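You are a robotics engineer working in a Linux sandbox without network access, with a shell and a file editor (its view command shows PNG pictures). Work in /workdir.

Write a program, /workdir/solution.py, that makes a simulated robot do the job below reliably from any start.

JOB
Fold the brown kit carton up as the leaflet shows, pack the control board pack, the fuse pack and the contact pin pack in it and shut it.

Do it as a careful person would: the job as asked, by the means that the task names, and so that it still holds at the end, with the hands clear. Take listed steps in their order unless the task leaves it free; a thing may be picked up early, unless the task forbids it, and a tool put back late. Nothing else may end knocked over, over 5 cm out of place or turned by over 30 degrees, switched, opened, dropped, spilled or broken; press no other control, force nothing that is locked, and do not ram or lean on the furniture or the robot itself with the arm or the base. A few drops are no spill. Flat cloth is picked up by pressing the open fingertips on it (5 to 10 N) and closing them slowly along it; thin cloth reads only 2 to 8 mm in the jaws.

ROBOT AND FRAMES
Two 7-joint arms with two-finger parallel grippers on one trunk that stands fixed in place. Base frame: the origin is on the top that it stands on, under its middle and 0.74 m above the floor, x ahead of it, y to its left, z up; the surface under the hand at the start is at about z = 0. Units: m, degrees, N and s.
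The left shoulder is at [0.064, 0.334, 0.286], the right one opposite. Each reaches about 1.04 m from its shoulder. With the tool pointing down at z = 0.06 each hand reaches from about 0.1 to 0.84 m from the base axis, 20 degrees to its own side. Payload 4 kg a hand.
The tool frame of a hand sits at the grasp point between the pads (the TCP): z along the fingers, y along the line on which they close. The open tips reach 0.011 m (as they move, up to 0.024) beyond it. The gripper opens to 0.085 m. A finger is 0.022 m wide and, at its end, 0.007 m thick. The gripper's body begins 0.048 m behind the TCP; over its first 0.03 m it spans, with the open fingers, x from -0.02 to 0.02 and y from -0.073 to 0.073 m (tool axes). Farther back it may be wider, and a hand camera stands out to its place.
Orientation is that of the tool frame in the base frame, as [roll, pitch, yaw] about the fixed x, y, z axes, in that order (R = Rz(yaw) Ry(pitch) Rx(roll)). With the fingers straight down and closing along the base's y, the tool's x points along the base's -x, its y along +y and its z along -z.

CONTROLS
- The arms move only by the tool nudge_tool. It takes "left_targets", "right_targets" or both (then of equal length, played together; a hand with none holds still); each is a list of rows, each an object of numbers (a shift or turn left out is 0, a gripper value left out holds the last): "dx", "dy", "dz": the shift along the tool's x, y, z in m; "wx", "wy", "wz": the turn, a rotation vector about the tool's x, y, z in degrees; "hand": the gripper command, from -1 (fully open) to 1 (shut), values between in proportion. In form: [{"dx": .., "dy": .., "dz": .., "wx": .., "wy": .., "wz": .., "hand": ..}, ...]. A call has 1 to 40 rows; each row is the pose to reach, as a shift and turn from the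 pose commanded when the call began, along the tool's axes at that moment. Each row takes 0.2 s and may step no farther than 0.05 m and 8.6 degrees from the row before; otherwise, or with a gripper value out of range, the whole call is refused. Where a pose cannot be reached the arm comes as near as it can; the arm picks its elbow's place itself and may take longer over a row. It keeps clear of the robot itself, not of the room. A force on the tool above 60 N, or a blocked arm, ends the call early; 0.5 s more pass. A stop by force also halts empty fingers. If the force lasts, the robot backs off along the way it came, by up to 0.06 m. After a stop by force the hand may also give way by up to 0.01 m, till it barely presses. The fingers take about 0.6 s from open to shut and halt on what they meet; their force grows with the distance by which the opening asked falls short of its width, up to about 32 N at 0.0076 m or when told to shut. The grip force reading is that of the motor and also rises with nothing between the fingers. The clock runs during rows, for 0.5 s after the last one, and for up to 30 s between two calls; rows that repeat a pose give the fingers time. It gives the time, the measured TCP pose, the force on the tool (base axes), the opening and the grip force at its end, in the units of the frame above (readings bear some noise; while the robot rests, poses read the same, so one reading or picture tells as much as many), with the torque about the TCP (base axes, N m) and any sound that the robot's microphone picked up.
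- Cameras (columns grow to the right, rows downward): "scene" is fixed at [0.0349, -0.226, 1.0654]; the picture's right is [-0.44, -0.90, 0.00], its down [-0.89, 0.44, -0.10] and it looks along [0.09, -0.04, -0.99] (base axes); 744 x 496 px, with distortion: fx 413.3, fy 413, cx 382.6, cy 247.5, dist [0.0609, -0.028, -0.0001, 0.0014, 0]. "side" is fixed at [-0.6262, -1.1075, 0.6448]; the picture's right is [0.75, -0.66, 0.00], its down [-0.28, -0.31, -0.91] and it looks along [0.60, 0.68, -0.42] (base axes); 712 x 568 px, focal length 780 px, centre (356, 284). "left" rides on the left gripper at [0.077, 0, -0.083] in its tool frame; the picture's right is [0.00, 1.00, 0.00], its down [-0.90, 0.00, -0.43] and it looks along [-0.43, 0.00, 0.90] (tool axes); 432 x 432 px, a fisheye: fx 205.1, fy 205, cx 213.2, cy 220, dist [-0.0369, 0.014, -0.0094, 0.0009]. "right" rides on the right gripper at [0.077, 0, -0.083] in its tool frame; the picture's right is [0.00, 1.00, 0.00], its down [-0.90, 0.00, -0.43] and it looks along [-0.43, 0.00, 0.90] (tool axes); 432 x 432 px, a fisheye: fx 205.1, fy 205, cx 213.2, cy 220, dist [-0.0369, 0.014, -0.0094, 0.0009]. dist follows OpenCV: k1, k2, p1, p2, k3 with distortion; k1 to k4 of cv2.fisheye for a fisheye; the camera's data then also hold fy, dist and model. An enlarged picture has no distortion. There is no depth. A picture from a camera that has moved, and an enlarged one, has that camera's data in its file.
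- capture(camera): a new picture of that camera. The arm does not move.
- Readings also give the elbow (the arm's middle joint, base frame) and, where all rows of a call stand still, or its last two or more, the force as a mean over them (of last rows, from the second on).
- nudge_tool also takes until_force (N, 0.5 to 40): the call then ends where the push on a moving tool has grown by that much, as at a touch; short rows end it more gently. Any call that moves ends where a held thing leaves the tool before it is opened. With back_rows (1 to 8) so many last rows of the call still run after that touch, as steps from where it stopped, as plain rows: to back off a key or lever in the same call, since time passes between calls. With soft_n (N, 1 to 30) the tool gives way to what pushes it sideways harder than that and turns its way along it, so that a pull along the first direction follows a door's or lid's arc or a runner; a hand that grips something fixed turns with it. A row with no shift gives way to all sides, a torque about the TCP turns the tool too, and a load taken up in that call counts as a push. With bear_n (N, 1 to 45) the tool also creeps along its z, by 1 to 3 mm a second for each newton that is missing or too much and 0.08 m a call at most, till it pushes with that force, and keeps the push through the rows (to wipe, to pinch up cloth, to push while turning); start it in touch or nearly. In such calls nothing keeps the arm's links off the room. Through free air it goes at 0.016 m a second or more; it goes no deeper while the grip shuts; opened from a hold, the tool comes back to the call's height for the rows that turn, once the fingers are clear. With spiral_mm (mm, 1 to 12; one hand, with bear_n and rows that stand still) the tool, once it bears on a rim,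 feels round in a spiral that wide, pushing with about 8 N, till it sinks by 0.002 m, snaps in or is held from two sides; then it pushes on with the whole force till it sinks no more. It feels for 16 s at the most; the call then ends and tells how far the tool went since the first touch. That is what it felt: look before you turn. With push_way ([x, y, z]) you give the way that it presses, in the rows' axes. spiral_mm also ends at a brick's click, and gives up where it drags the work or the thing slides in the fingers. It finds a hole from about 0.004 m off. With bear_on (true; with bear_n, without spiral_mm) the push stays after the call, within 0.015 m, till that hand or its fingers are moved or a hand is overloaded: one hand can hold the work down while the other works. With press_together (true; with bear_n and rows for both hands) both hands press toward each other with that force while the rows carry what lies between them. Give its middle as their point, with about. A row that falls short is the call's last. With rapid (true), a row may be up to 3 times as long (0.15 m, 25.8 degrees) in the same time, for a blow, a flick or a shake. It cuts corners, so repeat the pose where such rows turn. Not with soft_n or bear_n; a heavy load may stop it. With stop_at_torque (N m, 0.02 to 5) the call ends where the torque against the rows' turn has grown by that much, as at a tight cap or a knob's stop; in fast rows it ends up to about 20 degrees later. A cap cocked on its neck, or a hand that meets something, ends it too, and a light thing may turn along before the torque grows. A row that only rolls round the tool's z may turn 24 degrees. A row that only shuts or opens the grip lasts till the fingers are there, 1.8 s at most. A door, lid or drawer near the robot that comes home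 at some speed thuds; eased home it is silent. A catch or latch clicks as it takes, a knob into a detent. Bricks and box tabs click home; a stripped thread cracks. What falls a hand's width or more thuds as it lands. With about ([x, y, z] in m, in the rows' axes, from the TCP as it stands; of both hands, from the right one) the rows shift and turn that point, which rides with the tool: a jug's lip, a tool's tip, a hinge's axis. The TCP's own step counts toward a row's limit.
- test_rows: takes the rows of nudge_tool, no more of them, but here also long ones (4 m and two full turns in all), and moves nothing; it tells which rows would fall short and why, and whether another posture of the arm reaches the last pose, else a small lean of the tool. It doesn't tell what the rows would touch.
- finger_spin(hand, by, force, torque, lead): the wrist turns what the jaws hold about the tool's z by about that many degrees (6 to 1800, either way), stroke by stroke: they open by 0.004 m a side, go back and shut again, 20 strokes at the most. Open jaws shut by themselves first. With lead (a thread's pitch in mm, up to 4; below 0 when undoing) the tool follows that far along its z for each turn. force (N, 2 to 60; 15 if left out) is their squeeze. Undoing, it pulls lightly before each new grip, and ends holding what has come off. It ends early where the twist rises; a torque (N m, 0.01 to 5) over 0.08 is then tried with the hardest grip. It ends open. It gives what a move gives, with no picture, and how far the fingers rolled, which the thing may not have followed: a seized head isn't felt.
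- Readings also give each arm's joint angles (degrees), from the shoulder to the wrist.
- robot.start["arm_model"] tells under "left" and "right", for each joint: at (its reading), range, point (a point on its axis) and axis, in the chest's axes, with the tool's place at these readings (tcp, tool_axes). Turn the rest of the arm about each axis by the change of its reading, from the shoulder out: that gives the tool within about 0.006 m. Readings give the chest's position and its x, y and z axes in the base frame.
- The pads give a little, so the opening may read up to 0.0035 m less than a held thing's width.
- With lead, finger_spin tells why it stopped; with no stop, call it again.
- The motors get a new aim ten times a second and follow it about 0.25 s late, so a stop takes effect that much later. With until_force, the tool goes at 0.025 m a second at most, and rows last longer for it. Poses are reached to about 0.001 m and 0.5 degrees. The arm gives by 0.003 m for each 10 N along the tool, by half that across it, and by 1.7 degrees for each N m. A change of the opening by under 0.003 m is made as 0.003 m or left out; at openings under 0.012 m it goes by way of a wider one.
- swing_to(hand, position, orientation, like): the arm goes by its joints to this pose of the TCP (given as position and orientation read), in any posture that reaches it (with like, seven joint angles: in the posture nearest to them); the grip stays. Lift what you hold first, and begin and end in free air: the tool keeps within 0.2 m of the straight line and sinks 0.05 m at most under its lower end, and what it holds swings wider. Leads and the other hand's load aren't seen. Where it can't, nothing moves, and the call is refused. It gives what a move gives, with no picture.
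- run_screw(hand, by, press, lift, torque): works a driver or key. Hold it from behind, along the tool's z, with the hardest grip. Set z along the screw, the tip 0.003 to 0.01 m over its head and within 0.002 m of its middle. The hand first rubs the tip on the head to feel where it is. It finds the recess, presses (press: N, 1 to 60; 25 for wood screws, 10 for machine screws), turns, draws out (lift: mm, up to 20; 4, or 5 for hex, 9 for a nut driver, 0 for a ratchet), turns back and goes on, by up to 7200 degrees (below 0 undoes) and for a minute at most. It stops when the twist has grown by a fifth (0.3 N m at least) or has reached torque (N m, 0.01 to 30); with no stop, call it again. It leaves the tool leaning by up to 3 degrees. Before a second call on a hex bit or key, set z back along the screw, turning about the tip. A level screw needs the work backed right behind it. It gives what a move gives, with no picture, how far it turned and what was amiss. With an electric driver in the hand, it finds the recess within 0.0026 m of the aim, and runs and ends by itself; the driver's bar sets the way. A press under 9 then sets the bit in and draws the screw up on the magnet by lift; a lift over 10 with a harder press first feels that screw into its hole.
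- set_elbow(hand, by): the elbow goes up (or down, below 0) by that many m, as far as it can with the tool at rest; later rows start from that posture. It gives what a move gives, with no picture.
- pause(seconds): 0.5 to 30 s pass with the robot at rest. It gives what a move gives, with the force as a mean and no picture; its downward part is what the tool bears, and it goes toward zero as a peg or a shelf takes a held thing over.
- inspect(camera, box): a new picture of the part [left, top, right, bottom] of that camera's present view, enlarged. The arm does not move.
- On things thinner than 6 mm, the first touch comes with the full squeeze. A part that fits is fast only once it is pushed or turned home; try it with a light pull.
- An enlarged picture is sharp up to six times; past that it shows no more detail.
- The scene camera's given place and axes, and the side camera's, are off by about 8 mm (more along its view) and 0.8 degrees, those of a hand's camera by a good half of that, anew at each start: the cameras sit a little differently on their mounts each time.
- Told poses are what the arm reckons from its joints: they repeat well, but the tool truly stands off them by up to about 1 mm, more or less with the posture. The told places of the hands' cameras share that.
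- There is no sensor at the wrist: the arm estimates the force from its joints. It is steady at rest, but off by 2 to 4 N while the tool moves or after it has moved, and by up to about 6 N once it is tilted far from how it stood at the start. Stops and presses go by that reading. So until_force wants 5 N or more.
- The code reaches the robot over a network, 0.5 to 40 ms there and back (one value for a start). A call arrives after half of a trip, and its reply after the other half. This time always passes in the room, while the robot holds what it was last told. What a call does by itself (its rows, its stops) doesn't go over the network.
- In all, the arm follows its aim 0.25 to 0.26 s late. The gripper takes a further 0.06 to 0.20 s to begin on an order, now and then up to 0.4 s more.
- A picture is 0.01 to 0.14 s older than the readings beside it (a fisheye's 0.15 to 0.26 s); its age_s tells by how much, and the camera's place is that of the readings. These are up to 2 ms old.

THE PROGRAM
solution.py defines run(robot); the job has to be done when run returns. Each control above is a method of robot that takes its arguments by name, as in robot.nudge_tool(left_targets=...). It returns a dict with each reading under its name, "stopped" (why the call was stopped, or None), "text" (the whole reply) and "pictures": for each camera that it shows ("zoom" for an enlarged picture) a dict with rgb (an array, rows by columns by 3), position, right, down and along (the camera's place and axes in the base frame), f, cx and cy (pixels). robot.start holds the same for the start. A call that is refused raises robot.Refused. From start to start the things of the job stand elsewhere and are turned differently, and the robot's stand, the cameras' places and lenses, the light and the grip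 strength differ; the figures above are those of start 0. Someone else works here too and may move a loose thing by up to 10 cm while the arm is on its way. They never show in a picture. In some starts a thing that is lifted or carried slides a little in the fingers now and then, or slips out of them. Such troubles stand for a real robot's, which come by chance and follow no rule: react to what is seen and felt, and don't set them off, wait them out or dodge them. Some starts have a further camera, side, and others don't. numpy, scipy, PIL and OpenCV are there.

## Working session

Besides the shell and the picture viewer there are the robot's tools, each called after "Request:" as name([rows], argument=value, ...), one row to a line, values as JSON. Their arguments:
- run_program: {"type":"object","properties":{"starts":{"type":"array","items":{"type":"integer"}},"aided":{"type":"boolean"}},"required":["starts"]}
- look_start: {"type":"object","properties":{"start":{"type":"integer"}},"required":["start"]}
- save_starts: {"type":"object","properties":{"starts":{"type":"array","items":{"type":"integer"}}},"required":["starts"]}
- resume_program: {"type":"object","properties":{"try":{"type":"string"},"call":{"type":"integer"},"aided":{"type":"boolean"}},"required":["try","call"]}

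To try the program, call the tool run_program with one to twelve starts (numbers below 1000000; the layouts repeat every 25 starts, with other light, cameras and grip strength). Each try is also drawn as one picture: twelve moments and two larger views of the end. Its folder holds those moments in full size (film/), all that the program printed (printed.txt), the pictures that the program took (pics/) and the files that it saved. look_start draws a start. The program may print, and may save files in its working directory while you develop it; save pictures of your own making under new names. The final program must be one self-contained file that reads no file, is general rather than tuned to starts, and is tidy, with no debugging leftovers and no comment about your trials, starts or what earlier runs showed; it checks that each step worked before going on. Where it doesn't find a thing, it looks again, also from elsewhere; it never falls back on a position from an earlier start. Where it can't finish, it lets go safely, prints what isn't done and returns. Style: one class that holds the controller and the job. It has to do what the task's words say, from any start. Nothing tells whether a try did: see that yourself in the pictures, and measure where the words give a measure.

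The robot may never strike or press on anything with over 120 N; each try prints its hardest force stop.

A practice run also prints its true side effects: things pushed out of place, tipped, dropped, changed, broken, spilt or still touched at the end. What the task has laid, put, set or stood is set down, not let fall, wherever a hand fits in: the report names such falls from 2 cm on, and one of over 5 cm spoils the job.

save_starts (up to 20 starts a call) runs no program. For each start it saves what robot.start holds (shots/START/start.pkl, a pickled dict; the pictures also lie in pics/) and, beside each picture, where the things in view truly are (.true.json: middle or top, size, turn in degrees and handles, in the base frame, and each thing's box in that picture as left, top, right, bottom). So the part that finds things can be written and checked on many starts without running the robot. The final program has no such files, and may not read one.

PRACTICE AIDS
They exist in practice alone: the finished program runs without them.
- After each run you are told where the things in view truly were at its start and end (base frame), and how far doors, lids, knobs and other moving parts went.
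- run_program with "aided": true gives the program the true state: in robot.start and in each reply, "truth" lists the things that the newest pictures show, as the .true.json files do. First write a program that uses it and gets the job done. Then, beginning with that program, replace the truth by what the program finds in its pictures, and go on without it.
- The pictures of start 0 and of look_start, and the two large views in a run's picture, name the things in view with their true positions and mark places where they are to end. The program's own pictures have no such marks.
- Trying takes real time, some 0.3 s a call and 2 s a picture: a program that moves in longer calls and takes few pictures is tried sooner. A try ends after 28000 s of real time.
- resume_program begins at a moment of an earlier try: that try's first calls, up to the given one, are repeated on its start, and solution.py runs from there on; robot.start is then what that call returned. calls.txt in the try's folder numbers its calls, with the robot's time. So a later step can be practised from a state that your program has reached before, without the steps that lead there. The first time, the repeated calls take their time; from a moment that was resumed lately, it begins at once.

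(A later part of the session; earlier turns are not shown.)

```bash
cd /workdir/dev; cat p0_head.py; cat p1_motion.py
```

```text
"""Folds the kit carton up as its leaflet shows, packs the three packs in it and shuts it."""
import re
from collections import namedtuple
from itertools import product

import cv2
import numpy as np
from scipy.optimize import least_squares
from scipy.spatial import cKDTree
from scipy.spatial.transform import Rotation

HANDS = ("left", "right")
OTHER = {"left": "right", "right": "left"}
UP = np.array([0.0, 0.0, 1.0])
WIDE = 0.085                                    # full opening of a gripper
FINGER_WIDTH, FINGER_THICK = 0.022, 0.007
CARD = 0.003                                    # thickness of the card


def _both_halves(half):
    return half + [(-u, v) for u, v in reversed(half)]


def _blank():
    """The flat blank in mm; u runs across it, v from the front wall to the lid.

    For each panel: its parent, a point of its crease, the way from the crease outward, its outline.
    """
    def strip(parent, way, half):
        return parent, (0, half[0][1]), (0, way), _both_halves(half)

    panels = {
        "floor": (None, (0, 0), (0, 1), _both_halves([(91.5, -76.7), (91.5, 76.7)])),
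        "front": strip("floor", -1, [(93, -76.7), (93, -124.7)]),
        "rim": strip("front", -1, [(88.7, -124.7), (88.7, -131.2)]),
        "inner": strip("rim", -1, [(88.5, -131.2), (85.7, -176.2), (68, -176.2), (66, -179.5),
                                   (35, -179.5), (33, -176.2)]),
        "back": strip("floor", 1, [(91.5, 76.7), (91.5, 124.5)]),
        "lid": strip("back", 1, [(87.3, 124.5), (87.3, 267.6)]),
        "flap": strip("lid", 1, [(82, 267.6), (70.7, 307)]),
    }
    for sign, end in ((1, "far"), (-1, "near")):
        for name, parent, crease, way, outline in (
            ("side", "floor", (91.5, 0), (1, 0), [(91.5, -73.5), (139.5, -73.5), (139.5, 73.5), (91.5, 73.5)]),
            ("front ear", end + " side", (116, -73.3), (0, -1),
             [(94.6, -73.3), (137.5, -73.3), (137.5, -111.5), (127.5, -131.7), (94.6, -131.7)]),
            ("back ear", end + " side", (116, 73.3), (0, 1),
             [(94.6, 73.3), (137.5, 73.3), (137.5, 107.5), (127.5, 127.5), (94.6, 127.5)]),
            ("wing", "lid", (87, 210), (1, 0),
             [(87, 131), (95, 132.5), (103, 138), (112, 148), (120, 160), (127, 175), (127, 245.5), (87, 260)]),
        ):
            panels[f"{end} {name}"] = (parent, (sign * crease[0], crease[1]), (sign * way[0], way[1]),
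                                       [(sign * u, v) for u, v in outline])
    return panels


Panel = namedtuple("Panel", "parent crease way outline")
PANELS = {name: Panel(parent, np.array([*crease, 0.0]) / 1000, np.array([*way, 0.0]),
                      np.array([(u, v, 0.0) for u, v in outline]) / 1000)
          for name, (parent, crease, way, outline) in _blank().items()}

# Balls round a hand, in its tool frame: x, y, z, radius, and the share of the opening that adds to y.
HAND_BALLS = np.array(
    [(0, s * y, z, r, s * k) for s in (1, -1) for y, z, r, k in
     ((0.004, 0.010, 0.012, 0.5), (0.008, -0.012, 0.014, 0.5), (0.020, -0.036, 0.020, 0.4), (0.040, -0.062, 0.022, 0.15))]
    + [(0, 0, -0.075, 0.038, 0), (0, 0, -0.12, 0.042, 0), (0, 0, -0.17, 0.044, 0), (0, 0, -0.215, 0.044, 0),
       (0, 0, -0.26, 0.046, 0), (0.082, 0, -0.092, 0.022, 0), (-0.05, 0, -0.066, 0.02, 0), (-0.05, 0, -0.095, 0.02, 0),
       (0.055, 0.025, -0.16, 0.026, 0), (0.055, -0.025, -0.16, 0.026, 0)])
FINGER_BALLS = [0, 1, 4, 5]
ARM_BALLS = [(1, 3, k) for k in (0.3, 0.48, 0.66, 0.84, 1.0)] + [(3, 5, k) for k in (0.2, 0.4, 0.6, 0.8, 1.0)]
RADII = np.r_[HAND_BALLS[:, 3], [0.05] * len(ARM_BALLS)]

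Step = namedtuple("Step", "pose width")                  # a tool pose and the opening that goes with it
Stroke = namedtuple("Stroke", "steps pace hold", defaults=[0])   # steps played in one go, then a rest in s
Move = namedtuple("Move", "hand steps cost tag")         # one way to do a stroke
Plan = namedtuple("Plan", "move joints balls cost")      # that way, with the arm's postures along it


class Stuck(Exception):
    """A step of the job cannot be done."""


def unit(v):
    v = np.asarray(v, float)
    return v / np.linalg.norm(v, axis=-1, keepdims=True)


def turn(axis, degrees):
    return Rotation.from_rotvec(unit(axis) * np.radians(degrees)).as_matrix()


def frame(axes, origin):
    pose = np.eye(4)
    pose[:3, :3], pose[:3, 3] = axes, origin
    return pose


def apply(pose, points):
    return np.asarray(points, float) @ pose[:3, :3].T + pose[:3, 3]


def moved(step, shift):
    return Step(frame(step.pose[:3, :3], step.pose[:3, 3] + shift), step.width)


def tool_axes(closing, lean=(0, 0, 0)):
    """Fingers down and closing along `closing`; then the wrist leans along `lean`, by its length in degrees."""
    y = unit(closing)
    axes = np.column_stack([np.cross(y, -UP), y, -UP])
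    size = np.linalg.norm(lean)
    return turn(np.cross(UP, lean), size) @ axes if size > 1e-9 else axes


def tip_length(width):
    """How far the fingertips reach beyond the TCP at this opening."""
    return 0.024 - 0.057 * (1 - np.sqrt(1 - (width / 0.114 - 0.087) ** 2))


def tip_at(point, axes, width=0.0):
    return Step(frame(axes, np.asarray(point) - tip_length(width) * axes[:, 2]), width)


def tip_of(step):
    return apply(step.pose, (0, 0, tip_length(step.width)))


def tip_corner(axes, toward):
    """From the middle of the shut fingertips to their edge or corner that reaches farthest that way."""
    share = np.clip(unit(toward) @ axes[:, :2] / 0.05, -1, 1)
    return axes[:, :2] @ (share * (FINGER_WIDTH / 2, FINGER_THICK))


def steps_between(a, b, length, degrees=7.0):
    """Even steps from a to b (without a), with the fingertips on a straight line."""
    spin = Rotation.from_matrix(a.pose[:3, :3].T @ b.pose[:3, :3]).as_rotvec()
    start, end = tip_of(a), tip_of(b)
    count = int(max(np.linalg.norm(end - start) / length, np.degrees(np.linalg.norm(spin)) / degrees) - 1e-6) + 1
    return [tip_at(start + k * (end - start), a.pose[:3, :3] @ Rotation.from_rotvec(k * spin).as_matrix(),
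                   a.width + k * (b.width - a.width)) for k in np.arange(1, count + 1) / count]


def panel_pose(name, angles):
    """Takes a panel's points in the flat blank to where they are with the creases at these angles."""
    panel = PANELS[name]
    if panel.parent is None:
        return np.eye(4)
    fold = turn(np.cross(panel.way, UP), angles.get(name, 0.0))
    return panel_pose(panel.parent, angles) @ frame(fold, panel.crease - fold @ panel.crease)


def fill(outline, pitch):
    """Points about `pitch` apart over a flat convex outline."""
    middle = np.mean(outline, axis=0)
    points = [middle[None]]
    rings = int(np.linalg.norm(outline - middle, axis=1).max() / pitch) + 1
    for k in np.arange(1, rings + 1) / rings:
        ring = middle + k * (outline - middle)
        for a, b in zip(ring, np.roll(ring, 1, axis=0)):
            points.append(np.linspace(a, b, int(np.linalg.norm(b - a) / pitch) + 1, endpoint=False))
    return np.concatenate(points)


def settled(angle):
    """Where a crease comes to rest after it was folded this far and held there."""
    return max(0.0, 0.65 * (angle - 12))


class CartonPacker:
    def __init__(self, robot):
        self.robot = robot
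        self.state = robot.start
        self.sounds = []
        self.aim = {hand: self.measured(hand) for hand in HANDS}
        self.arms = {hand: self.read_arm(hand) for hand in HANDS}
        self.mounts = self.mount_balls()
        self.random = np.random.default_rng(0)
        self.pinning = None          # (hand, spot on the blank) while a hand pins the carton down
        self.carrying = None         # the pack that a hand holds
        self.carton = np.eye(4)      # from the blank's (u, v, up) to the base frame
        self.angles = {}             # crease angles in degrees; 0 where left out
        self.room = []               # points on the things that stand around
        self.packs = {}
        self.update_obstacles()

    # ------------------------------------------------------------------ readings and plain moves

    def note(self, reply):
        self.state = reply
        self.sounds += [line for line in reply["text"].splitlines() if "click" in line]
        return reply

    def measured(self, hand):
        axes = Rotation.from_euler("xyz", self.state[hand + "_orientation"], degrees=True).as_matrix()
        return Step(frame(axes, self.state[hand + "_position"]), min(WIDE, self.state[hand + "_grip_width"]))

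    def joints(self, hand):
        return np.radians(self.state[hand + "_joint angles"])

    def lag(self, hand):
        """How far the tool stands off its aim, which tells what pushes on it."""
        return self.measured(hand).pose[:3, 3] - self.aim[hand].pose[:3, 3]

    def play(self, paths, pace=0.02, **options):
        """Moves the hands through their steps, `pace` m a row at most. Tells whether all were reached."""
        rows = {}
        for hand, steps in paths.items():
            rows[hand] = [row for a, b in zip([self.aim[hand], *steps], steps) for row in steps_between(a, b, pace)]
        first, count = 0, max(map(len, rows.values()))
        while first < count:
            batch = {hand: [steps[min(k, len(steps) - 1)] for k in range(first, min(count, first + 40))]
                     for hand, steps in rows.items()}
            targets = {hand + "_targets": [self.row(hand, step) for step in steps] for hand, steps in batch.items()}
            reply = self.note(self.robot.nudge_tool(**targets, **options))
            short = bool(reply["stopped"]) or "out of reach" in reply["text"]
            for hand, steps in batch.items():
                self.aim[hand] = Step(self.measured(hand).pose, steps[-1].width) if short else steps[-1]
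            card_slid = re.search(r"stopped in row (\d+).*held thing left", reply["text"])
            if card_slid and not self.carrying:
                done = first + int(card_slid[1])
                for hand, steps in rows.items():
                    self.aim[hand] = Step(self.aim[hand].pose, steps[min(done, len(steps)) - 1].width)
                return done >= count or self.play({hand: steps[min(done, len(steps) - 1):] for hand, steps in rows.items()}, pace, **options)
            if short:
                return False
            first += 40
        return True

    def row(self, hand, step):
        change = np.linalg.inv(self.aim[hand].pose) @ step.pose
        spin = Rotation.from_matrix(change[:3, :3]).as_rotvec(degrees=True)
        values = (*change[:3, 3], *spin, np.clip(1 - 2 * step.width / WIDE, -1, 1))
        return dict(zip(("dx", "dy", "dz", "wx", "wy", "wz", "hand"), map(float, values)))

    def grip(self, hand, width):
        step = Step(self.aim[hand].pose, width)
        self.note(self.robot.nudge_tool(**{hand + "_targets": [self.row(hand, step)]}))
        self.aim[hand] = step

    def swing(self, hand, joints):
        pose = self.forward(hand, joints)[0]
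        try:
            reply = self.note(self.robot.swing_to(
                hand=hand, position=pose[:3, 3].tolist(), like=np.degrees(joints).tolist(),
                orientation=Rotation.from_matrix(pose[:3, :3]).as_euler("xyz", degrees=True).tolist()))
        except self.robot.Refused:
            return False
        self.aim[hand] = Step(self.measured(hand).pose if reply["stopped"] else pose, self.aim[hand].width)
        return not reply["stopped"]

    # ------------------------------------------------------------------ kinematics

    def read_arm(self, hand):
        model, chest = self.robot.start["arm_model"][hand], np.array(self.robot.start["chest position"])
        axes = unit(model["axis"])
        cross = np.array([np.cross(axis, -np.eye(3)) for axis in axes])
        low, high = np.radians(model["range"]).T
        return dict(at=np.radians(model["at"]), low=low, high=high, axes=axes, cross=cross, cross2=cross @ cross,
                    points=np.array(model["point"]) + chest,
                    tool=frame(np.array(model["tool_axes"]).T, np.array(model["tcp"]) + chest))

    def forward(self, hand, joints):
        """The tool's pose, and a point and the axis of each joint, for any array of postures."""
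        arm = self.arms[hand]
        change = (joints - arm["at"])[..., None, None]
        turns = np.eye(3) + np.sin(change) * arm["cross"] + (1 - np.cos(change)) * arm["cross2"]
        shape = joints.shape[:-1]
        axes, shift = np.broadcast_to(np.eye(3), shape + (3, 3)), np.zeros(shape + (3,))
        points, ways = [], []
        for k in range(7):
            points.append(axes @ arm["points"][k] + shift)
            ways.append(axes @ arm["axes"][k])
            axes = axes @ turns[..., k, :, :]
            shift = points[-1] - axes @ arm["points"][k]
        pose = np.zeros(shape + (4, 4))
        pose[..., :3, :] = axes @ arm["tool"][:3]
        pose[..., :3, 3] += shift
        pose[..., 3, 3] = 1
        return pose, np.stack(points, -2), np.stack(ways, -2)

    def inverse(self, hand, joints, goals, rounds):
        """Damped least squares from these postures to these poses: the postures, and what each still misses."""
        arm = self.arms[hand]
        for k in range(rounds + 1):
            pose, points, ways = self.forward(hand, joints)
            spin = Rotation.from_matrix(goals[:, :3, :3] @ pose[:, :3, :3].transpose(0, 2, 1)).as_rotvec()
            miss = np.concatenate([goals[:, :3, 3] - pose[:, :3, 3], 0.3 * spin], axis=1)
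            if k == rounds:
                return joints, np.linalg.norm(miss, axis=1)
            effect = np.concatenate([np.cross(ways, pose[:, None, :3, 3] - points), 0.3 * ways], axis=2)
            change = (effect @ np.linalg.solve(effect.transpose(0, 2, 1) @ effect + 1e-4 * np.eye(6), miss[..., None]))[..., 0]
            change *= np.minimum(1, 0.5 / (np.abs(change).max(axis=1, keepdims=True) + 1e-9))
            joints = np.clip(joints + change, arm["low"], arm["high"])

    def first_guesses(self, hand, poses):
        """For each pose a few elbow-up postures to start the search from."""
        arm = self.arms[hand]
        wrist = poses[:, :3, 3] - 0.31 * poses[:, :3, 2] - arm["points"][0]
        bearing = np.arctan2(wrist[:, 1], wrist[:, 0]) * arm["axes"][0, 2]
        guesses = np.radians([(swivel, 30, swivel, 110, 0, 40, roll) for swivel in (-45, -20, 0, 20, 45) for roll in (-90, 90)])
        guesses = np.repeat(guesses[None], len(poses), axis=0)
        guesses[..., 0] += bearing[:, None]
        return np.clip(guesses, arm["low"], arm["high"])

    # ------------------------------------------------------------------ clearance

    def mount_balls(self):
        """The robot's fixed parts as balls (x, y, z, radius): the camera mast and the feet of the arms."""
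        mast = [(0, 0, 0.02, 0.05), (0, 0, 0.045, 0.048), (-0.17, 0, 0.8, 0.11)]
        mast += [(x, 0, 0.095, 0.027) for x in (-0.07, -0.04, 0, 0.025, 0.047)]
        mast += [(-0.26 * (z - 0.1), 0, z, 0.024) for z in np.arange(0.12, 0.75, 0.035)]
        feet = [(*self.arms[hand]["points"][0, :2], z, 0.066) for hand in HANDS for z in np.arange(0.02, 0.31, 0.04)]
        return np.array(mast + feet)

    def carton_points(self, angles=None, pose=None):
        angles, pose = self.angles if angles is None else angles, self.carton if pose is None else pose
        return np.concatenate([apply(pose @ panel_pose(name, angles), fill(panel.outline, 0.014))
                               for name, panel in PANELS.items()])

    def update_obstacles(self):
        far_away = np.array([[9.0, 9.0, 9.0]])
        self.fixed = cKDTree(np.concatenate([far_away, *self.room, *(self.pack_points(name) for name in self.packs)]))
        self.card = cKDTree(self.carton_points())

    def balls(self, hand, joints, width):
        """Middles of the balls that enclose the arm, for any array of postures."""
        pose, points, _ = self.forward(hand, joints)
        width = np.broadcast_to(width, joints.shape[:-1])[..., None]
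        local = np.broadcast_to(HAND_BALLS[:, :3], joints.shape[:-1] + (len(HAND_BALLS), 3)).copy()
        local[..., 1] += width * HAND_BALLS[:, 4]
        local[..., FINGER_BALLS, 2] += tip_length(width) - 0.024
        on_hand = local @ np.swapaxes(pose[..., :3, :3], -1, -2) + pose[..., None, :3, 3]
        on_arm = np.stack([(1 - k) * points[..., a, :] + k * points[..., b, :] for a, b, k in ARM_BALLS], -2)
        return np.concatenate([on_hand, on_arm], -2)

    def balls_now(self, hand):
        return self.balls(hand, self.joints(hand), self.aim[hand].width)

    def clearance(self, balls, working):
        """Least gap to the room and the robot's fixed parts. Working fingers may touch card and table."""
        flat = balls.reshape(-1, 3)
        shape = balls.shape[:-1]
        card = np.minimum(self.card.query(flat, distance_upper_bound=0.12)[0].reshape(shape), balls[..., 2]) - RADII
        if working:
            card += 0.012
            card[..., FINGER_BALLS] = 1
        fixed = self.fixed.query(flat, distance_upper_bound=0.12)[0].reshape(shape) - RADII
        square = (flat ** 2).sum(1)[:, None] + (self.mounts[:, :3] ** 2).sum(1) - 2 * flat @ self.mounts[:, :3].T
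        mounts = (np.sqrt(np.abs(square)) - self.mounts[:, 3]).min(1).reshape(shape) - RADII
        mounts[..., len(HAND_BALLS)] = 1
        return np.minimum(np.minimum(card, fixed), mounts).min(-1)

    @staticmethod
    def gap(balls, others):
        """Least gap between arms; `others` is one posture's balls."""
        square = (balls ** 2).sum(-1)[..., None] + (others ** 2).sum(-1) - 2 * balls @ others.T
        return (np.sqrt(np.abs(square)) - RADII[:, None] - RADII).min((-1, -2))

    # ------------------------------------------------------------------ planning

    def plans(self, moves, working=True, samples=12):
        """Those of the moves that an arm can follow, with a posture for each, the best first."""
        found = []
        for hand in HANDS:
            own = [move for move in moves if move.hand == hand]
            if not own:
                continue
            arm, count = self.arms[hand], min(samples, max(len(move.steps) for move in own))
            picks = [[move.steps[int(round(k))] for k in np.linspace(0, len(move.steps) - 1, count)] for move in own]
            poses = np.array([[step.pose for step in steps] for steps in picks])
            widths = np.array([[step.width for step in steps] for steps in picks])
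            guesses = self.first_guesses(hand, poses[:, 0])
            which = np.repeat(np.arange(len(own)), guesses.shape[1])
            track = guesses.reshape(-1, 1, 7)
            for k in range(count):
                joints, miss = self.inverse(hand, track[:, -1], poses[which, k], 5 if k else 18)
                room = np.minimum(joints - arm["low"], arm["high"] - joints).min(1)
                good = (miss < 0.002) & (room > np.radians(3))
                track, which = np.concatenate([track, joints[:, None]], axis=1)[good], which[good]
                if not len(which):
                    break
            if not len(which):
                continue
            track = track[:, 1:]
            balls = self.balls(hand, track, widths[which])
            free = self.clearance(balls, working).min(1)
            room = np.degrees(np.minimum(track - arm["low"], arm["high"] - track).min((1, 2)))
            cost = (np.array([own[k].cost for k in which]) + 2 * np.clip(1 - room / 15, 0, 1) ** 2
                    + 3 * np.clip(1 - free / 0.03, 0, 1) ** 2 + 0.15 * np.abs(np.diff(track, axis=1)).max(2).sum(1)
                    + 0.1 * np.abs(track[:, 0] - self.joints(hand)).max(1)
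                    + 0.3 * np.abs(track[:, :, 2]).max(1) ** 2 + 0.2 * np.abs(track[:, :, 4]).max(1) ** 2)
            kept = {}
            for k in np.argsort(cost):
                alike = kept.setdefault(which[k], [])
                if free[k] > 0.003 and len(alike) < 3 and all(np.abs(track[k, 0] - other).max() > 0.3 for other in alike):
                    alike.append(track[k, 0])
                    found.append(Plan(own[which[k]], track[k], balls[k], cost[k]))
        return sorted(found, key=lambda plan: plan.cost)

    def best_beside(self, plans, hand, others, limit=np.inf):
        """The best of this hand's plans while the other arm takes these postures: (cost, plan)."""
        plans, best = [plan for plan in plans if plan.move.hand == hand], (limit, None)
        for first in range(0, len(plans), 60):
            batch = plans[first:first + 60]
            if batch[0].cost >= best[0]:
                break
            balls = np.array([plan.balls for plan in batch])
            gap = np.min([self.gap(balls, one).min(1) for one in others], axis=0)
            costs = np.where(gap > 0.012, 3 * np.clip(1 - gap / 0.05, 0, 1) ** 2, np.inf) + [plan.cost for plan in batch]
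            if costs.min() < best[0]:
                best = (costs.min(), batch[int(costs.argmin())])
        return best

    def best_pair(self, firsts, seconds):
        """The best two plans that the two arms can carry out side by side: (cost, first, second)."""
        best = (np.inf, None, None)
        for hand in HANDS:
            for first in [plan for plan in firsts if plan.move.hand == hand][:24]:
                cost, second = self.best_beside(seconds, OTHER[hand], first.balls, best[0] - first.cost)
                if second:
                    best = (cost + first.cost, first, second)
        return best

    def route(self, hand, goal, width):
        """Postures to swing through to the goal, clear of everything; None if there are none."""
        arm, start, others = self.arms[hand], self.joints(hand), self.balls_now(OTHER[hand])

        def free(joints):
            balls = self.balls(hand, joints, width)
            return np.minimum(self.clearance(balls, False), self.gap(balls, others) - 0.01)

        along = np.linspace(0, 1, 17)[:, None]
        at_start, at_goal = free(np.array([start, goal])) - 0.004

        def clear(a, b):
            joints = a[..., None, :] + along * (b - a)[..., None, :]
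            need = np.minimum(0.025, np.minimum(at_start + 0.04 * np.abs(joints - start).max(-1),
                                                at_goal + 0.04 * np.abs(joints - goal).max(-1)))
            return (free(joints) > need).all(-1)

        if clear(start, goal):
            return [goal]
        for spread in (0.15, 0.3, 0.5, 0.7):
            share = self.random.uniform(0, 1, (150, 1))
            vias = start + share * (goal - start) + spread * (self.random.normal(size=(150, 7)) - (0, 0.8, 0, 0.3, 0, 0, 0))
            vias = np.clip(vias, arm["low"] + 0.1, arm["high"] - 0.1)
            vias = vias[free(vias) > 0.03]
            if not len(vias):
                continue
            early, late = vias[clear(start, vias)], vias[clear(vias, goal)]
            pairs = sorted(product(early, late), key=lambda pair: np.linalg.norm(
                np.diff([start, *pair, goal], axis=0), axis=1).sum() + 0.3 * (pair[0] != pair[1]).any())
            for a, b in pairs[:40]:
                if (a == b).all():
                    return [a, goal]
                if clear(a, b):
                    return [a, b, goal]
        return None

    def travel(self, hand, goal, width=None):
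        """Brings the arm to a posture through free air. Tells whether it got there."""
        width = self.aim[hand].width if width is None else width
        for _ in range(4):
            if np.abs(goal - self.joints(hand)).max() < 0.02:
                break
            route = self.route(hand, goal, max(width, self.aim[hand].width) if width else 0.0)
            if route is None:
                return False
            if not width and self.aim[hand].width:
                self.grip(hand, 0.0)
            if all(self.swing_in_parts(hand, joints) for joints in route):
                break
        else:
            return False
        if abs(width - self.aim[hand].width) > 1e-4:
            self.grip(hand, width)
        return True

    def swing_in_parts(self, hand, goal, depth=2):
        if self.swing(hand, goal):
            return True
        return (depth > 0 and not self.state["stopped"]
                and self.swing_in_parts(hand, (self.joints(hand) + goal) / 2, depth - 1)
                and self.swing_in_parts(hand, goal, depth - 1))

    def park(self, hand):
        """Takes the arm up and out to its own side."""
        for bearing in (-15, -45, 10):
            if self.travel(hand, np.r_[np.radians([bearing, 5, 0, 85, 0, 90]), self.joints(hand)[6]]):
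                return True
        return False

    def take_up(self, *plans):
        """Brings each plan's arm to its first posture, moving an arm that is in the way aside."""
        def arrive(plan):
            return self.travel(plan.move.hand, plan.joints[0], plan.move.steps[0].width)

        if all(arrive(plan) for plan in plans) or all(arrive(plan) for plan in plans[::-1]):
            return
        for plan in plans:
            other = OTHER[plan.move.hand]
            if (not self.pinning or self.pinning[0] != other) and self.park(other):
                if arrive(plan) and all(arrive(rest) for rest in plans):
                    return
        raise Stuck("an arm finds no free way to its work")
```

```bash
cd /workdir/dev; cat p3_job.py; cat foot_dev.py; cat t.py; cat mk.sh log.sh zs.py
```

```text
    # ------------------------------------------------------------------ the carton's frame

    def at(self, u, v, height=CARD / 2):
        return apply(self.carton, (u, v, height - CARD / 2))

    @property
    def across(self):
        return self.carton[:3, 0]

    @property
    def lengthwise(self):
        return self.carton[:3, 1]

    def crease(self, name, offset=0.0, angles=None):
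        """A point of a panel's crease, the way outward and the way up from it when unfolded."""
        panel = PANELS[name]
        pose = self.carton @ panel_pose(panel.parent, self.angles if angles is None else angles)
        return apply(pose, panel.crease + offset * np.abs(np.cross(panel.way, UP))), pose[:3, :3] @ panel.way, pose[:3, 2]

    def closings(self):
        return self.across, -self.across, self.lengthwise, -self.lengthwise

    # ------------------------------------------------------------------ pinning the carton down

    def pin_moves(self, spots):
        moves = []
        for (u, v, cost), hand, closing in product(spots, HANDS, self.closings()):
            for lean in [np.zeros(3)] + [size * turn(UP, way) @ self.across for size in (16, 30) for way in range(0, 360, 45)]:
                axes = tool_axes(closing, lean)
                down = tip_at(self.at(u, v, CARD) - tip_corner(axes, -UP), axes)
                moves.append(Move(hand, [moved(down, 0.085 * UP), down], cost + (np.linalg.norm(lean) / 45) ** 2, (u, v)))
        return moves

    def pin(self, plan, depth=0.012):
        hand, down = plan.move.hand, plan.move.steps[-1]
        self.play({hand: [moved(down, 0.012 * UP)]}, 0.025)
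        self.pinning = (hand, plan.move.tag)
        if not self.play({hand: [moved(down, -depth * UP)]}, 0.006) or not depth - 0.004 < self.lag(hand)[2] < depth + 0.004:
            self.unpin()
            raise Stuck("the fingertip did not come down on the flat card")

    def unpin(self):
        if self.pinning:
            hand, self.pinning = self.pinning[0], None
            self.rise(hand)

    def rise(self, hand, height=0.09):
        now = self.aim[hand]
        self.play({hand: [moved(now, max(0.01, height - tip_of(now)[2]) * UP)]}, 0.025)

    def stage(self, moves, spots):
        """Pins the carton at one of the spots and brings the other hand to the start of the best move."""
        plans = self.plans(moves)
        if self.pinning and any(self.pinning[1] == spot[:2] for spot in spots):
            cost, plan = self.best_beside(plans, OTHER[self.pinning[0]], [self.balls_now(self.pinning[0])])
            if plan and cost < plans[0].cost + 1.0 and self.travel(plan.move.hand, plan.joints[0], plan.move.steps[0].width):
                return plan.move
        cost, plan, pin = self.best_pair(plans, self.plans(self.pin_moves(spots)))
        if plan is None:
            raise Stuck("the two hands cannot both reach the carton")
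        self.unpin()
        self.take_up(pin, plan)
        self.pin(pin)
        return plan.move

    # ------------------------------------------------------------------ folding a panel that lies flat

    def nose_at(self, point, out, axes):
        """The shut fingertips with their lower front edge at this point, facing against `out`."""
        corner = tip_corner(axes, -out - UP)
        return tip_at(point - corner - UP * (tip_corner(axes, -UP)[2] - corner[2]), axes)

    def lift_grips(self, out):
        """Ways to hold the shut fingers against a cut edge, with what each costs."""
        along = np.cross(out, UP)
        for sign, lean in product((1, -1), (4, 14, 24)):
            yield tool_axes(sign * along, -lean * out), lean / 40
            yield tool_axes(sign * out, -lean * out), lean / 40 + 1
            for slant in (-10, 10):
                yield tool_axes(sign * out, slant * along - lean * out), lean / 40 + 2.5

    def lift_strokes(self, crease, out, length, axes, arc):
        """The fingertips bear on a panel's cut edge and carry it up by friction: a short lift, then the arc."""
        def nose(radius, degrees):
            return self.nose_at(crease + turn(np.cross(out, UP), degrees) @ (radius * out - 0.002 * UP), out, axes)

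        down, touch = nose(length + 0.009, 0), nose(length - 0.008, 0)
        short = [nose(length - 0.009, a) for a in np.linspace(5, 31, 6)]
        return [([moved(down, 0.09 * UP), moved(down, 0.012 * UP)], 0.025), ([down, touch], 0.005), (short, 0.006, 3),
                ([moved(short[-1], 0.024 * out), moved(down, 0.008 * UP), down, nose(length - 0.005, 0)], 0.008),
                ([self.nose_at(point, out, axes) for point in arc], 0.008)]

    def fold_moves(self, name, offsets, length, angle):
        moves = []
        for offset, hand in product(offsets, HANDS):
            crease, out, up = self.crease(name, offset)
            arc = [crease + turn(np.cross(out, up), a) @ ((length - 0.009) * out - CARD / 2 * up)
                   for a in np.linspace(6, angle, int(angle / 6))]
            for axes, cost in self.lift_grips(out):
                strokes = self.lift_strokes(crease, out, length, axes, arc)
                strokes[-1] += (7,)
                back = strokes[-1][0][:int(len(arc) * 0.5):-2]
                strokes.append((back + [moved(back[-1], 0.06 * UP)], 0.02))
                moves.append(Move(hand, sum((stroke[0] for stroke in strokes), []), 5 * abs(offset) + cost, strokes))
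        return moves

    def perform(self, move):
        for stroke in move.tag:
            self.do(move.hand, Stroke(*stroke))

    def do(self, hand, stroke):
        self.play({hand: stroke.steps}, stroke.pace)
        if stroke.hold:
            self.note(self.robot.pause(seconds=stroke.hold))

    def fold_flat(self, name, offsets, length, angle, spots):
        self.perform(self.stage(self.fold_moves(name, offsets, length, angle), spots))
        self.angles[name] = settled(angle)
        self.update_obstacles()

    # ------------------------------------------------------------------ the front wall

    def on_inner_wall(self, wall, roll, reach, offset=0.0):
        """A point on the inner wall's outer face with the front wall and the roll at these angles."""
        pose = self.carton @ panel_pose("inner", {"front": wall, "rim": min(55, 0.7 * roll), "inner": roll - min(55, 0.7 * roll)})
        return apply(pose, PANELS["inner"].crease + (offset, -reach, -CARD / 2))

    def curl_moves(self):
        moves, out = [], -self.lengthwise
        for hand, (axes, cost) in product(HANDS, self.lift_grips(out)):
            arc = [self.on_inner_wall(55 * k ** 1.5, 60 * k, 0.036) for k in np.linspace(0.08, 1, 12)]
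            strokes = self.lift_strokes(self.at(0, -0.128), out, 0.0482, axes, arc)
            last = strokes[-1][0][-1]
            strokes.append(([moved(last, 0.07 * out), moved(last, 0.07 * out + 0.04 * UP)], 0.02))
            moves.append(Move(hand, sum((stroke[0] for stroke in strokes), []), cost, strokes))
        return moves

    def roll_moves(self):
        moves, out = [], -self.lengthwise
        for hand, sign, slant in product(HANDS, (1, -1), (0, -12, 12)):
            def grip(wall, roll, reach, lean, width, back):
                axes = tool_axes(sign * out, lean * out + slant * self.across * lean / 20)
                outward = sign * axes[:, 1]
                return tip_at(self.on_inner_wall(wall, roll, reach) + (width / 2 + back) * outward, axes, width)

            rise = [grip(18 + 68 * k, 16 + 59 * k, 0.033, 20, 0.044, FINGER_THICK) for k in np.linspace(0, 1, 10)]
            start = moved(rise[0], 0.025 * out)
            over = [grip(90, 100, 0.032, 12, 0.041, 0), grip(90, 130, 0.032, 0, 0.033, 0), grip(90, 160, 0.034, 0, 0.021, 0)]
            axes = over[-1].pose[:3, :3]
            squeeze = [tip_at(self.at(0, -0.0735, 0.02), axes, width) for width in (0.016, 0, 0, 0, 0)]
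            free = tip_at(self.at(0, -0.0735, 0.016), axes, 0.035)
            strokes = [([moved(start, 0.07 * UP), start], 0.025), (rise, 0.01), (over[:1], 0.006), (over[1:2], 0.006), (over[2:], 0.006),
                       (squeeze, 0.006)]
            moves.append(Move(hand, sum((stroke[0] for stroke in strokes), []), (slant / 16) ** 2, strokes))
        return moves

    # ------------------------------------------------------------------ dragging

    def drag(self, shift, spots):
        shift = np.r_[shift, 0.0]
        moves = [Move(m.hand, [moved(m.steps[0], shift), *(moved(m.steps[1], k * shift) for k in (1, 0.66, 0.33, 0)), m.steps[0]][::-1], m.cost, m.tag)
                 for m in self.pin_moves(spots)]
        plan = self.plans(moves)[0]
        self.unpin()
        self.take_up(plan)
        hand, down = plan.move.hand, plan.move.steps[1]
        self.pin(Plan(Move(hand, [down], 0, plan.move.tag), None, None, 0), 0.008)
        self.play({hand: [moved(self.aim[hand], shift + 0.003 * unit(shift))]}, 0.005)
        self.play({hand: [moved(self.aim[hand], -0.003 * unit(shift))]}, 0.012)
        self.unpin()
        self.carton[:3, 3] += shift
        self.update_obstacles()

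    # ------------------------------------------------------------------ the ears

    def ear_moves(self, name, angle):
        moves = []
        crease, out, up = self.crease(name)
        inward, side = unit(up * (1, 1, 0)), self.crease(PANELS[name].parent)[0]
        hinge = side + out * (out @ (crease - side)) + 0.01 * UP - 0.0012 * inward
        for hand, closing, lean in product(HANDS, self.closings(), [np.zeros(3), 12 * inward, 12 * out, -12 * out]):
            axes, arc = tool_axes(closing, lean), []
            for degrees in np.linspace(-28, angle, 19):
                fold = turn(np.cross(out, inward), degrees)
                push = fold @ inward
                arc.append(tip_at(hinge + 0.042 * fold @ out - CARD / 2 * push - tip_corner(axes, push) * (1, 1, 0), axes))
            back = arc[-2:9:-2]
            strokes = [([moved(arc[0], 0.08 * UP), arc[0]], 0.025), (arc, 0.015, 5), (back + [moved(back[-1], 0.08 * UP)], 0.02)]
            moves.append(Move(hand, sum((stroke[0] for stroke in strokes), []), (np.linalg.norm(lean) / 20) ** 2, strokes))
        return moves

    def fold_ear(self, name, angle, spots):
        self.perform(self.stage(self.ear_moves(name, angle), spots))
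        self.angles[name] = settled(angle)
        self.update_obstacles()

    def pack_points(self, name):
        return self.packs[name]


import time as _t
from PIL import Image
np.set_printoptions(precision=4,suppress=True,linewidth=200)
_LOG=open('log.txt','w')
def print(*a):
    _LOG.write(' '.join(map(str,a))+'\n');_LOG.flush()
class Spy:
    def __init__(s,r): s.r=r;s.start=r.start;s.Refused=r.Refused;s.truth={};s.n=0;s.take(r.start);s.verbose=False
    def take(s,r):
        s.fresh={t['name'].replace('brown kit carton ',''):t for t in r.get('truth') or []}; s.truth.update(s.fresh)
    def __getattr__(s,k):
        def f(**a):
            try: r=getattr(s.r,k)(**a)
            except s.Refused as e:
                print('  REFUSED',k,a.get('hand'),str(e)[:160]); raise
            s.n+=1; s.take(r)
            ex=[l for l in r['text'].split('\n') if not l.startswith(('time','left_','right_','chest','left joints','right joints')) and 'of its own' not in l]
            ex=[e for e in ex if e and e!='taken']
            if ex: print('  #%d'%s.n,k,[e[:200] for e in ex])
            return r
        return f
class Dev(CartonPacker):
    loud=False
    def __init__(s,robot):
        super().__init__(Spy(robot))
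    def local(s,p): return np.round(apply(np.linalg.inv(s.carton),p)*1000+(0,0,1.5),1)
    def play(s,paths,pace=0.02,**o):
        ok=super().play(paths,pace,**o)
        if s.loud or not ok:
            for h in paths: print('  #%d t%.0f'%(s.robot.n,s.state['time']),h[0],'tip',s.local(tip_of(s.measured(h))),'lag',np.round(s.carton[:3,:3].T@s.lag(h)*1000,1),'F',np.round(s.carton[:3,:3].T@s.state[h+'_force'],0),'w',s.state[h+'_grip_width'],'' if ok else ('SHORT',s.state[h+'_joint angles']))
        return ok
    def names(s):
        far='right' if s.side>0 else 'left'; near='left' if s.side>0 else 'right'
        m={'front':'front wall','rim':'wall top','inner':'inner wall','back':'back wall','lid':'lid','flap':'lid flap'}
        for e,t in(('far',far),('near',near)):
            m.update({e+' side':t+' side',e+' front ear':t+' front ear',e+' back ear':t+' back ear',e+' wing':t+' lid wing'})
        return m
    def peek(s,*cams,say=True):
        seen={}
        if type(s.robot.r).__name__=='Fake' and s.robot.n>1: return {}
        for c in cams or ('scene',):
            s.robot.capture(camera=c); seen.update(s.robot.fresh)
        s.true_pose(seen)
        got={k:seen[n]['now'] for k,n in s.names().items() if n in seen}
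        s.angles.update(got); s.update_obstacles()
        if say: print('#%d t%.0f'%(s.robot.n,s.state['time']),'TRUE',s.carton[:2,3],round(s.yaw,1),{k:v for k,v in got.items() if abs(v)>0.6})
        return got
    def true_pose(s,seen):
        T=seen.get('brown kit carton') or s.robot.truth['brown kit carton']; a=np.radians(T['yaw']); s.side=1 if np.cos(a)>0 else -1
        c=np.array(T['centre'][:2]); 
        src=[(0,0)];dst=[c]
        for n,p in(('front wall',(0,-.0767)),('back wall',(0,.0767)),('right side',(.0916,0)),('left side',(-.0916,0))):
            if n in seen: src.append(p);dst.append(seen[n]['pivot'][:2])
        def res(x):
            R=np.array([[np.cos(x[2]),-np.sin(x[2])],[np.sin(x[2]),np.cos(x[2])]])
            return np.r_[(np.array(src)@R.T+x[:2]-dst).ravel(),0.1*(x[2]-a)]
        x=least_squares(res,[*c,a]).x; a=x[2]; s.yaw=np.degrees(a)
        s.carton=frame(np.column_stack([s.side*np.array([np.cos(a),np.sin(a),0]),(-np.sin(a),np.cos(a),0),UP]),(*x[:2],CARD/2))
        s.update_obstacles()
    def zoom(s,cam,p,half=0.16):
        c=s.robot.start['pictures'].get(cam) if hasattr(s,'pics0')==False else s.pics0[cam]
        if c is None or cam in HANDS: c=s.robot.capture(camera=cam)['pictures'][cam]
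        q=(np.array(p)-c['position'])@np.array([c['right'],c['down'],c['along']]).T
        u,v,w=c['cx']+c['f']*q[0]/q[2],c['cy']+c['f']*q[1]/q[2],c['f']*half/q[2]; H,W=c['rgb'].shape[:2]
        s.robot.inspect(camera=cam,box=[int(max(0,u-w)),int(max(0,v-.75*w)),int(min(W-1,u+w)),int(min(H-1,v+.75*w))])
    def stage(s,moves,spots):
        t=_t.time(); m=super().stage(moves,spots)
        z=lambda st:np.round(s.carton[:3,:3].T@st.pose[:3,2],2).tolist()+np.round(s.carton[:3,:3].T@st.pose[:3,1],0).tolist()
        print('#%d stage'%s.robot.n,m.hand,z(m.steps[0]),np.round(np.degrees(s.joints(m.hand))),'pin',s.pinning,z(s.aim[s.pinning[0]]),'F',s.state[s.pinning[0]+'_force'],'%.0fs'%(_t.time()-t))
        return m
    def resume(s,pin=None,lag=0.0117):
        s.pics0={c:s.robot.capture(camera=c)['pictures'][c] for c in('side','scene')}
        s.peek('scene','side'); s.true_room()
        for h in HANDS:
            if s.aim[h].width<0.002: s.aim[h]=Step(s.aim[h].pose,0.0)
        if pin: s.pinning=pin; s.aim[pin[0]]=moved(s.aim[pin[0]],-lag*UP)
    watch=None
    def do(s,hand,stroke):
            super().do(hand,stroke)
            if s.watch is not None: s.zoom('side',*s.watch); print('     ',{k:s.robot.fresh[n]['now'] for k,n in s.names().items() if n in s.robot.fresh and abs(s.robot.fresh[n]['now'])>0.6})
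    def true_room(s):
        s.room=[];s.packs={}
        for n,t in s.robot.truth.items():
            if 'size' not in t or 'carton' in n or n=='inside': continue
            a=np.radians(t['yaw']);T=frame(turn(UP,t['yaw']),(*t['centre'][:2],0));x,y,z=t['size'];x/=2;y/=2
            if n=='leaflet': s.room.append(apply(T,fill(np.array([(-x,-y,0),(x,-y,0),(x,-y+.135,z),(-x,-y+.135,z)]),0.015)))
            else: s.room.append(apply(T,fill(np.array([(-x,-y,z),(x,-y,z),(x,y,z),(-x,y,z)]),0.015)))
        s.update_obstacles()
def run(robot):
    d=Dev(robot)
    try: trial(d)
    except Stuck as e: print('STUCK',e)
    except Exception:
        import traceback; print(traceback.format_exc())
def trial(d):
    d.resume(('left',(0,0.055)),0.0092); d.loud=True; d.rise('right')
    back=[(u,v,0) for u in(-0.04,0,0.04) for v in(0.03,0.055)]
    d.perform(d.stage(d.curl_moves(),back)); d.peek('scene','side')
    m=d.stage(d.roll_moves(),back); d.perform(m); d.peek('side'); h=m.hand
    d.watch=(d.at(0,-0.06,0.03),0.13)
    for k in range(5):
        d.do(h,Stroke([moved(d.aim[h],-0.004*UP)],0.003))
        if d.sounds: break
    d.do(h,Stroke([Step(moved(d.aim[h],d.lag(h)).pose,0.0)],0.005))
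    d.grip(h,0.03); d.do(h,Stroke([moved(d.aim[h],0.09*UP)],0.02)); d.peek('scene','side')
#!/bin/bash
cd /workdir; cat dev/p0_head.py dev/p1_motion.py $(ls dev/p2_vision.py 2>/dev/null) dev/p3_job.py dev/foot_dev.py dev/${1:-t.py} > solution.py; python3 -m py_compile solution.py
#!/bin/bash
cd /workdir; D=$(ls -d runs/* | sort -V | tail -1); echo $D $(date +%T); cat $D/log.txt
import sys,glob,os
from PIL import Image,ImageDraw
D=sys.argv[1] if len(sys.argv)>1 and sys.argv[1]!='-' else sorted(glob.glob('/workdir/runs/*'))[-1]
pat=sys.argv[2] if len(sys.argv)>2 else 'zoom'
F=sorted(glob.glob(D+'/pics/*'+pat+'.png'),key=lambda f:int(os.path.basename(f).split('_')[0]))
if len(sys.argv)>3: F=eval('F['+sys.argv[3]+']')
n=len(F);cols=min(n,3 if n>4 else 2);W=1500//cols if n>1 else 900
ims=[Image.open(f) for f in F];ims=[i.resize((W,int(i.height*W/i.width)),Image.LANCZOS) for i in ims];H=max(i.height for i in ims)
S=Image.new('RGB',(W*cols,H*((n+cols-1)//cols)))
for k,(i,f) in enumerate(zip(ims,F)): ImageDraw.Draw(i).text((4,4),os.path.basename(f),fill=(255,0,0),font_size=16); S.paste(i,(k%cols*W,k//cols*H))
S.save('/workdir/dev/s1.png'); print(n)
```

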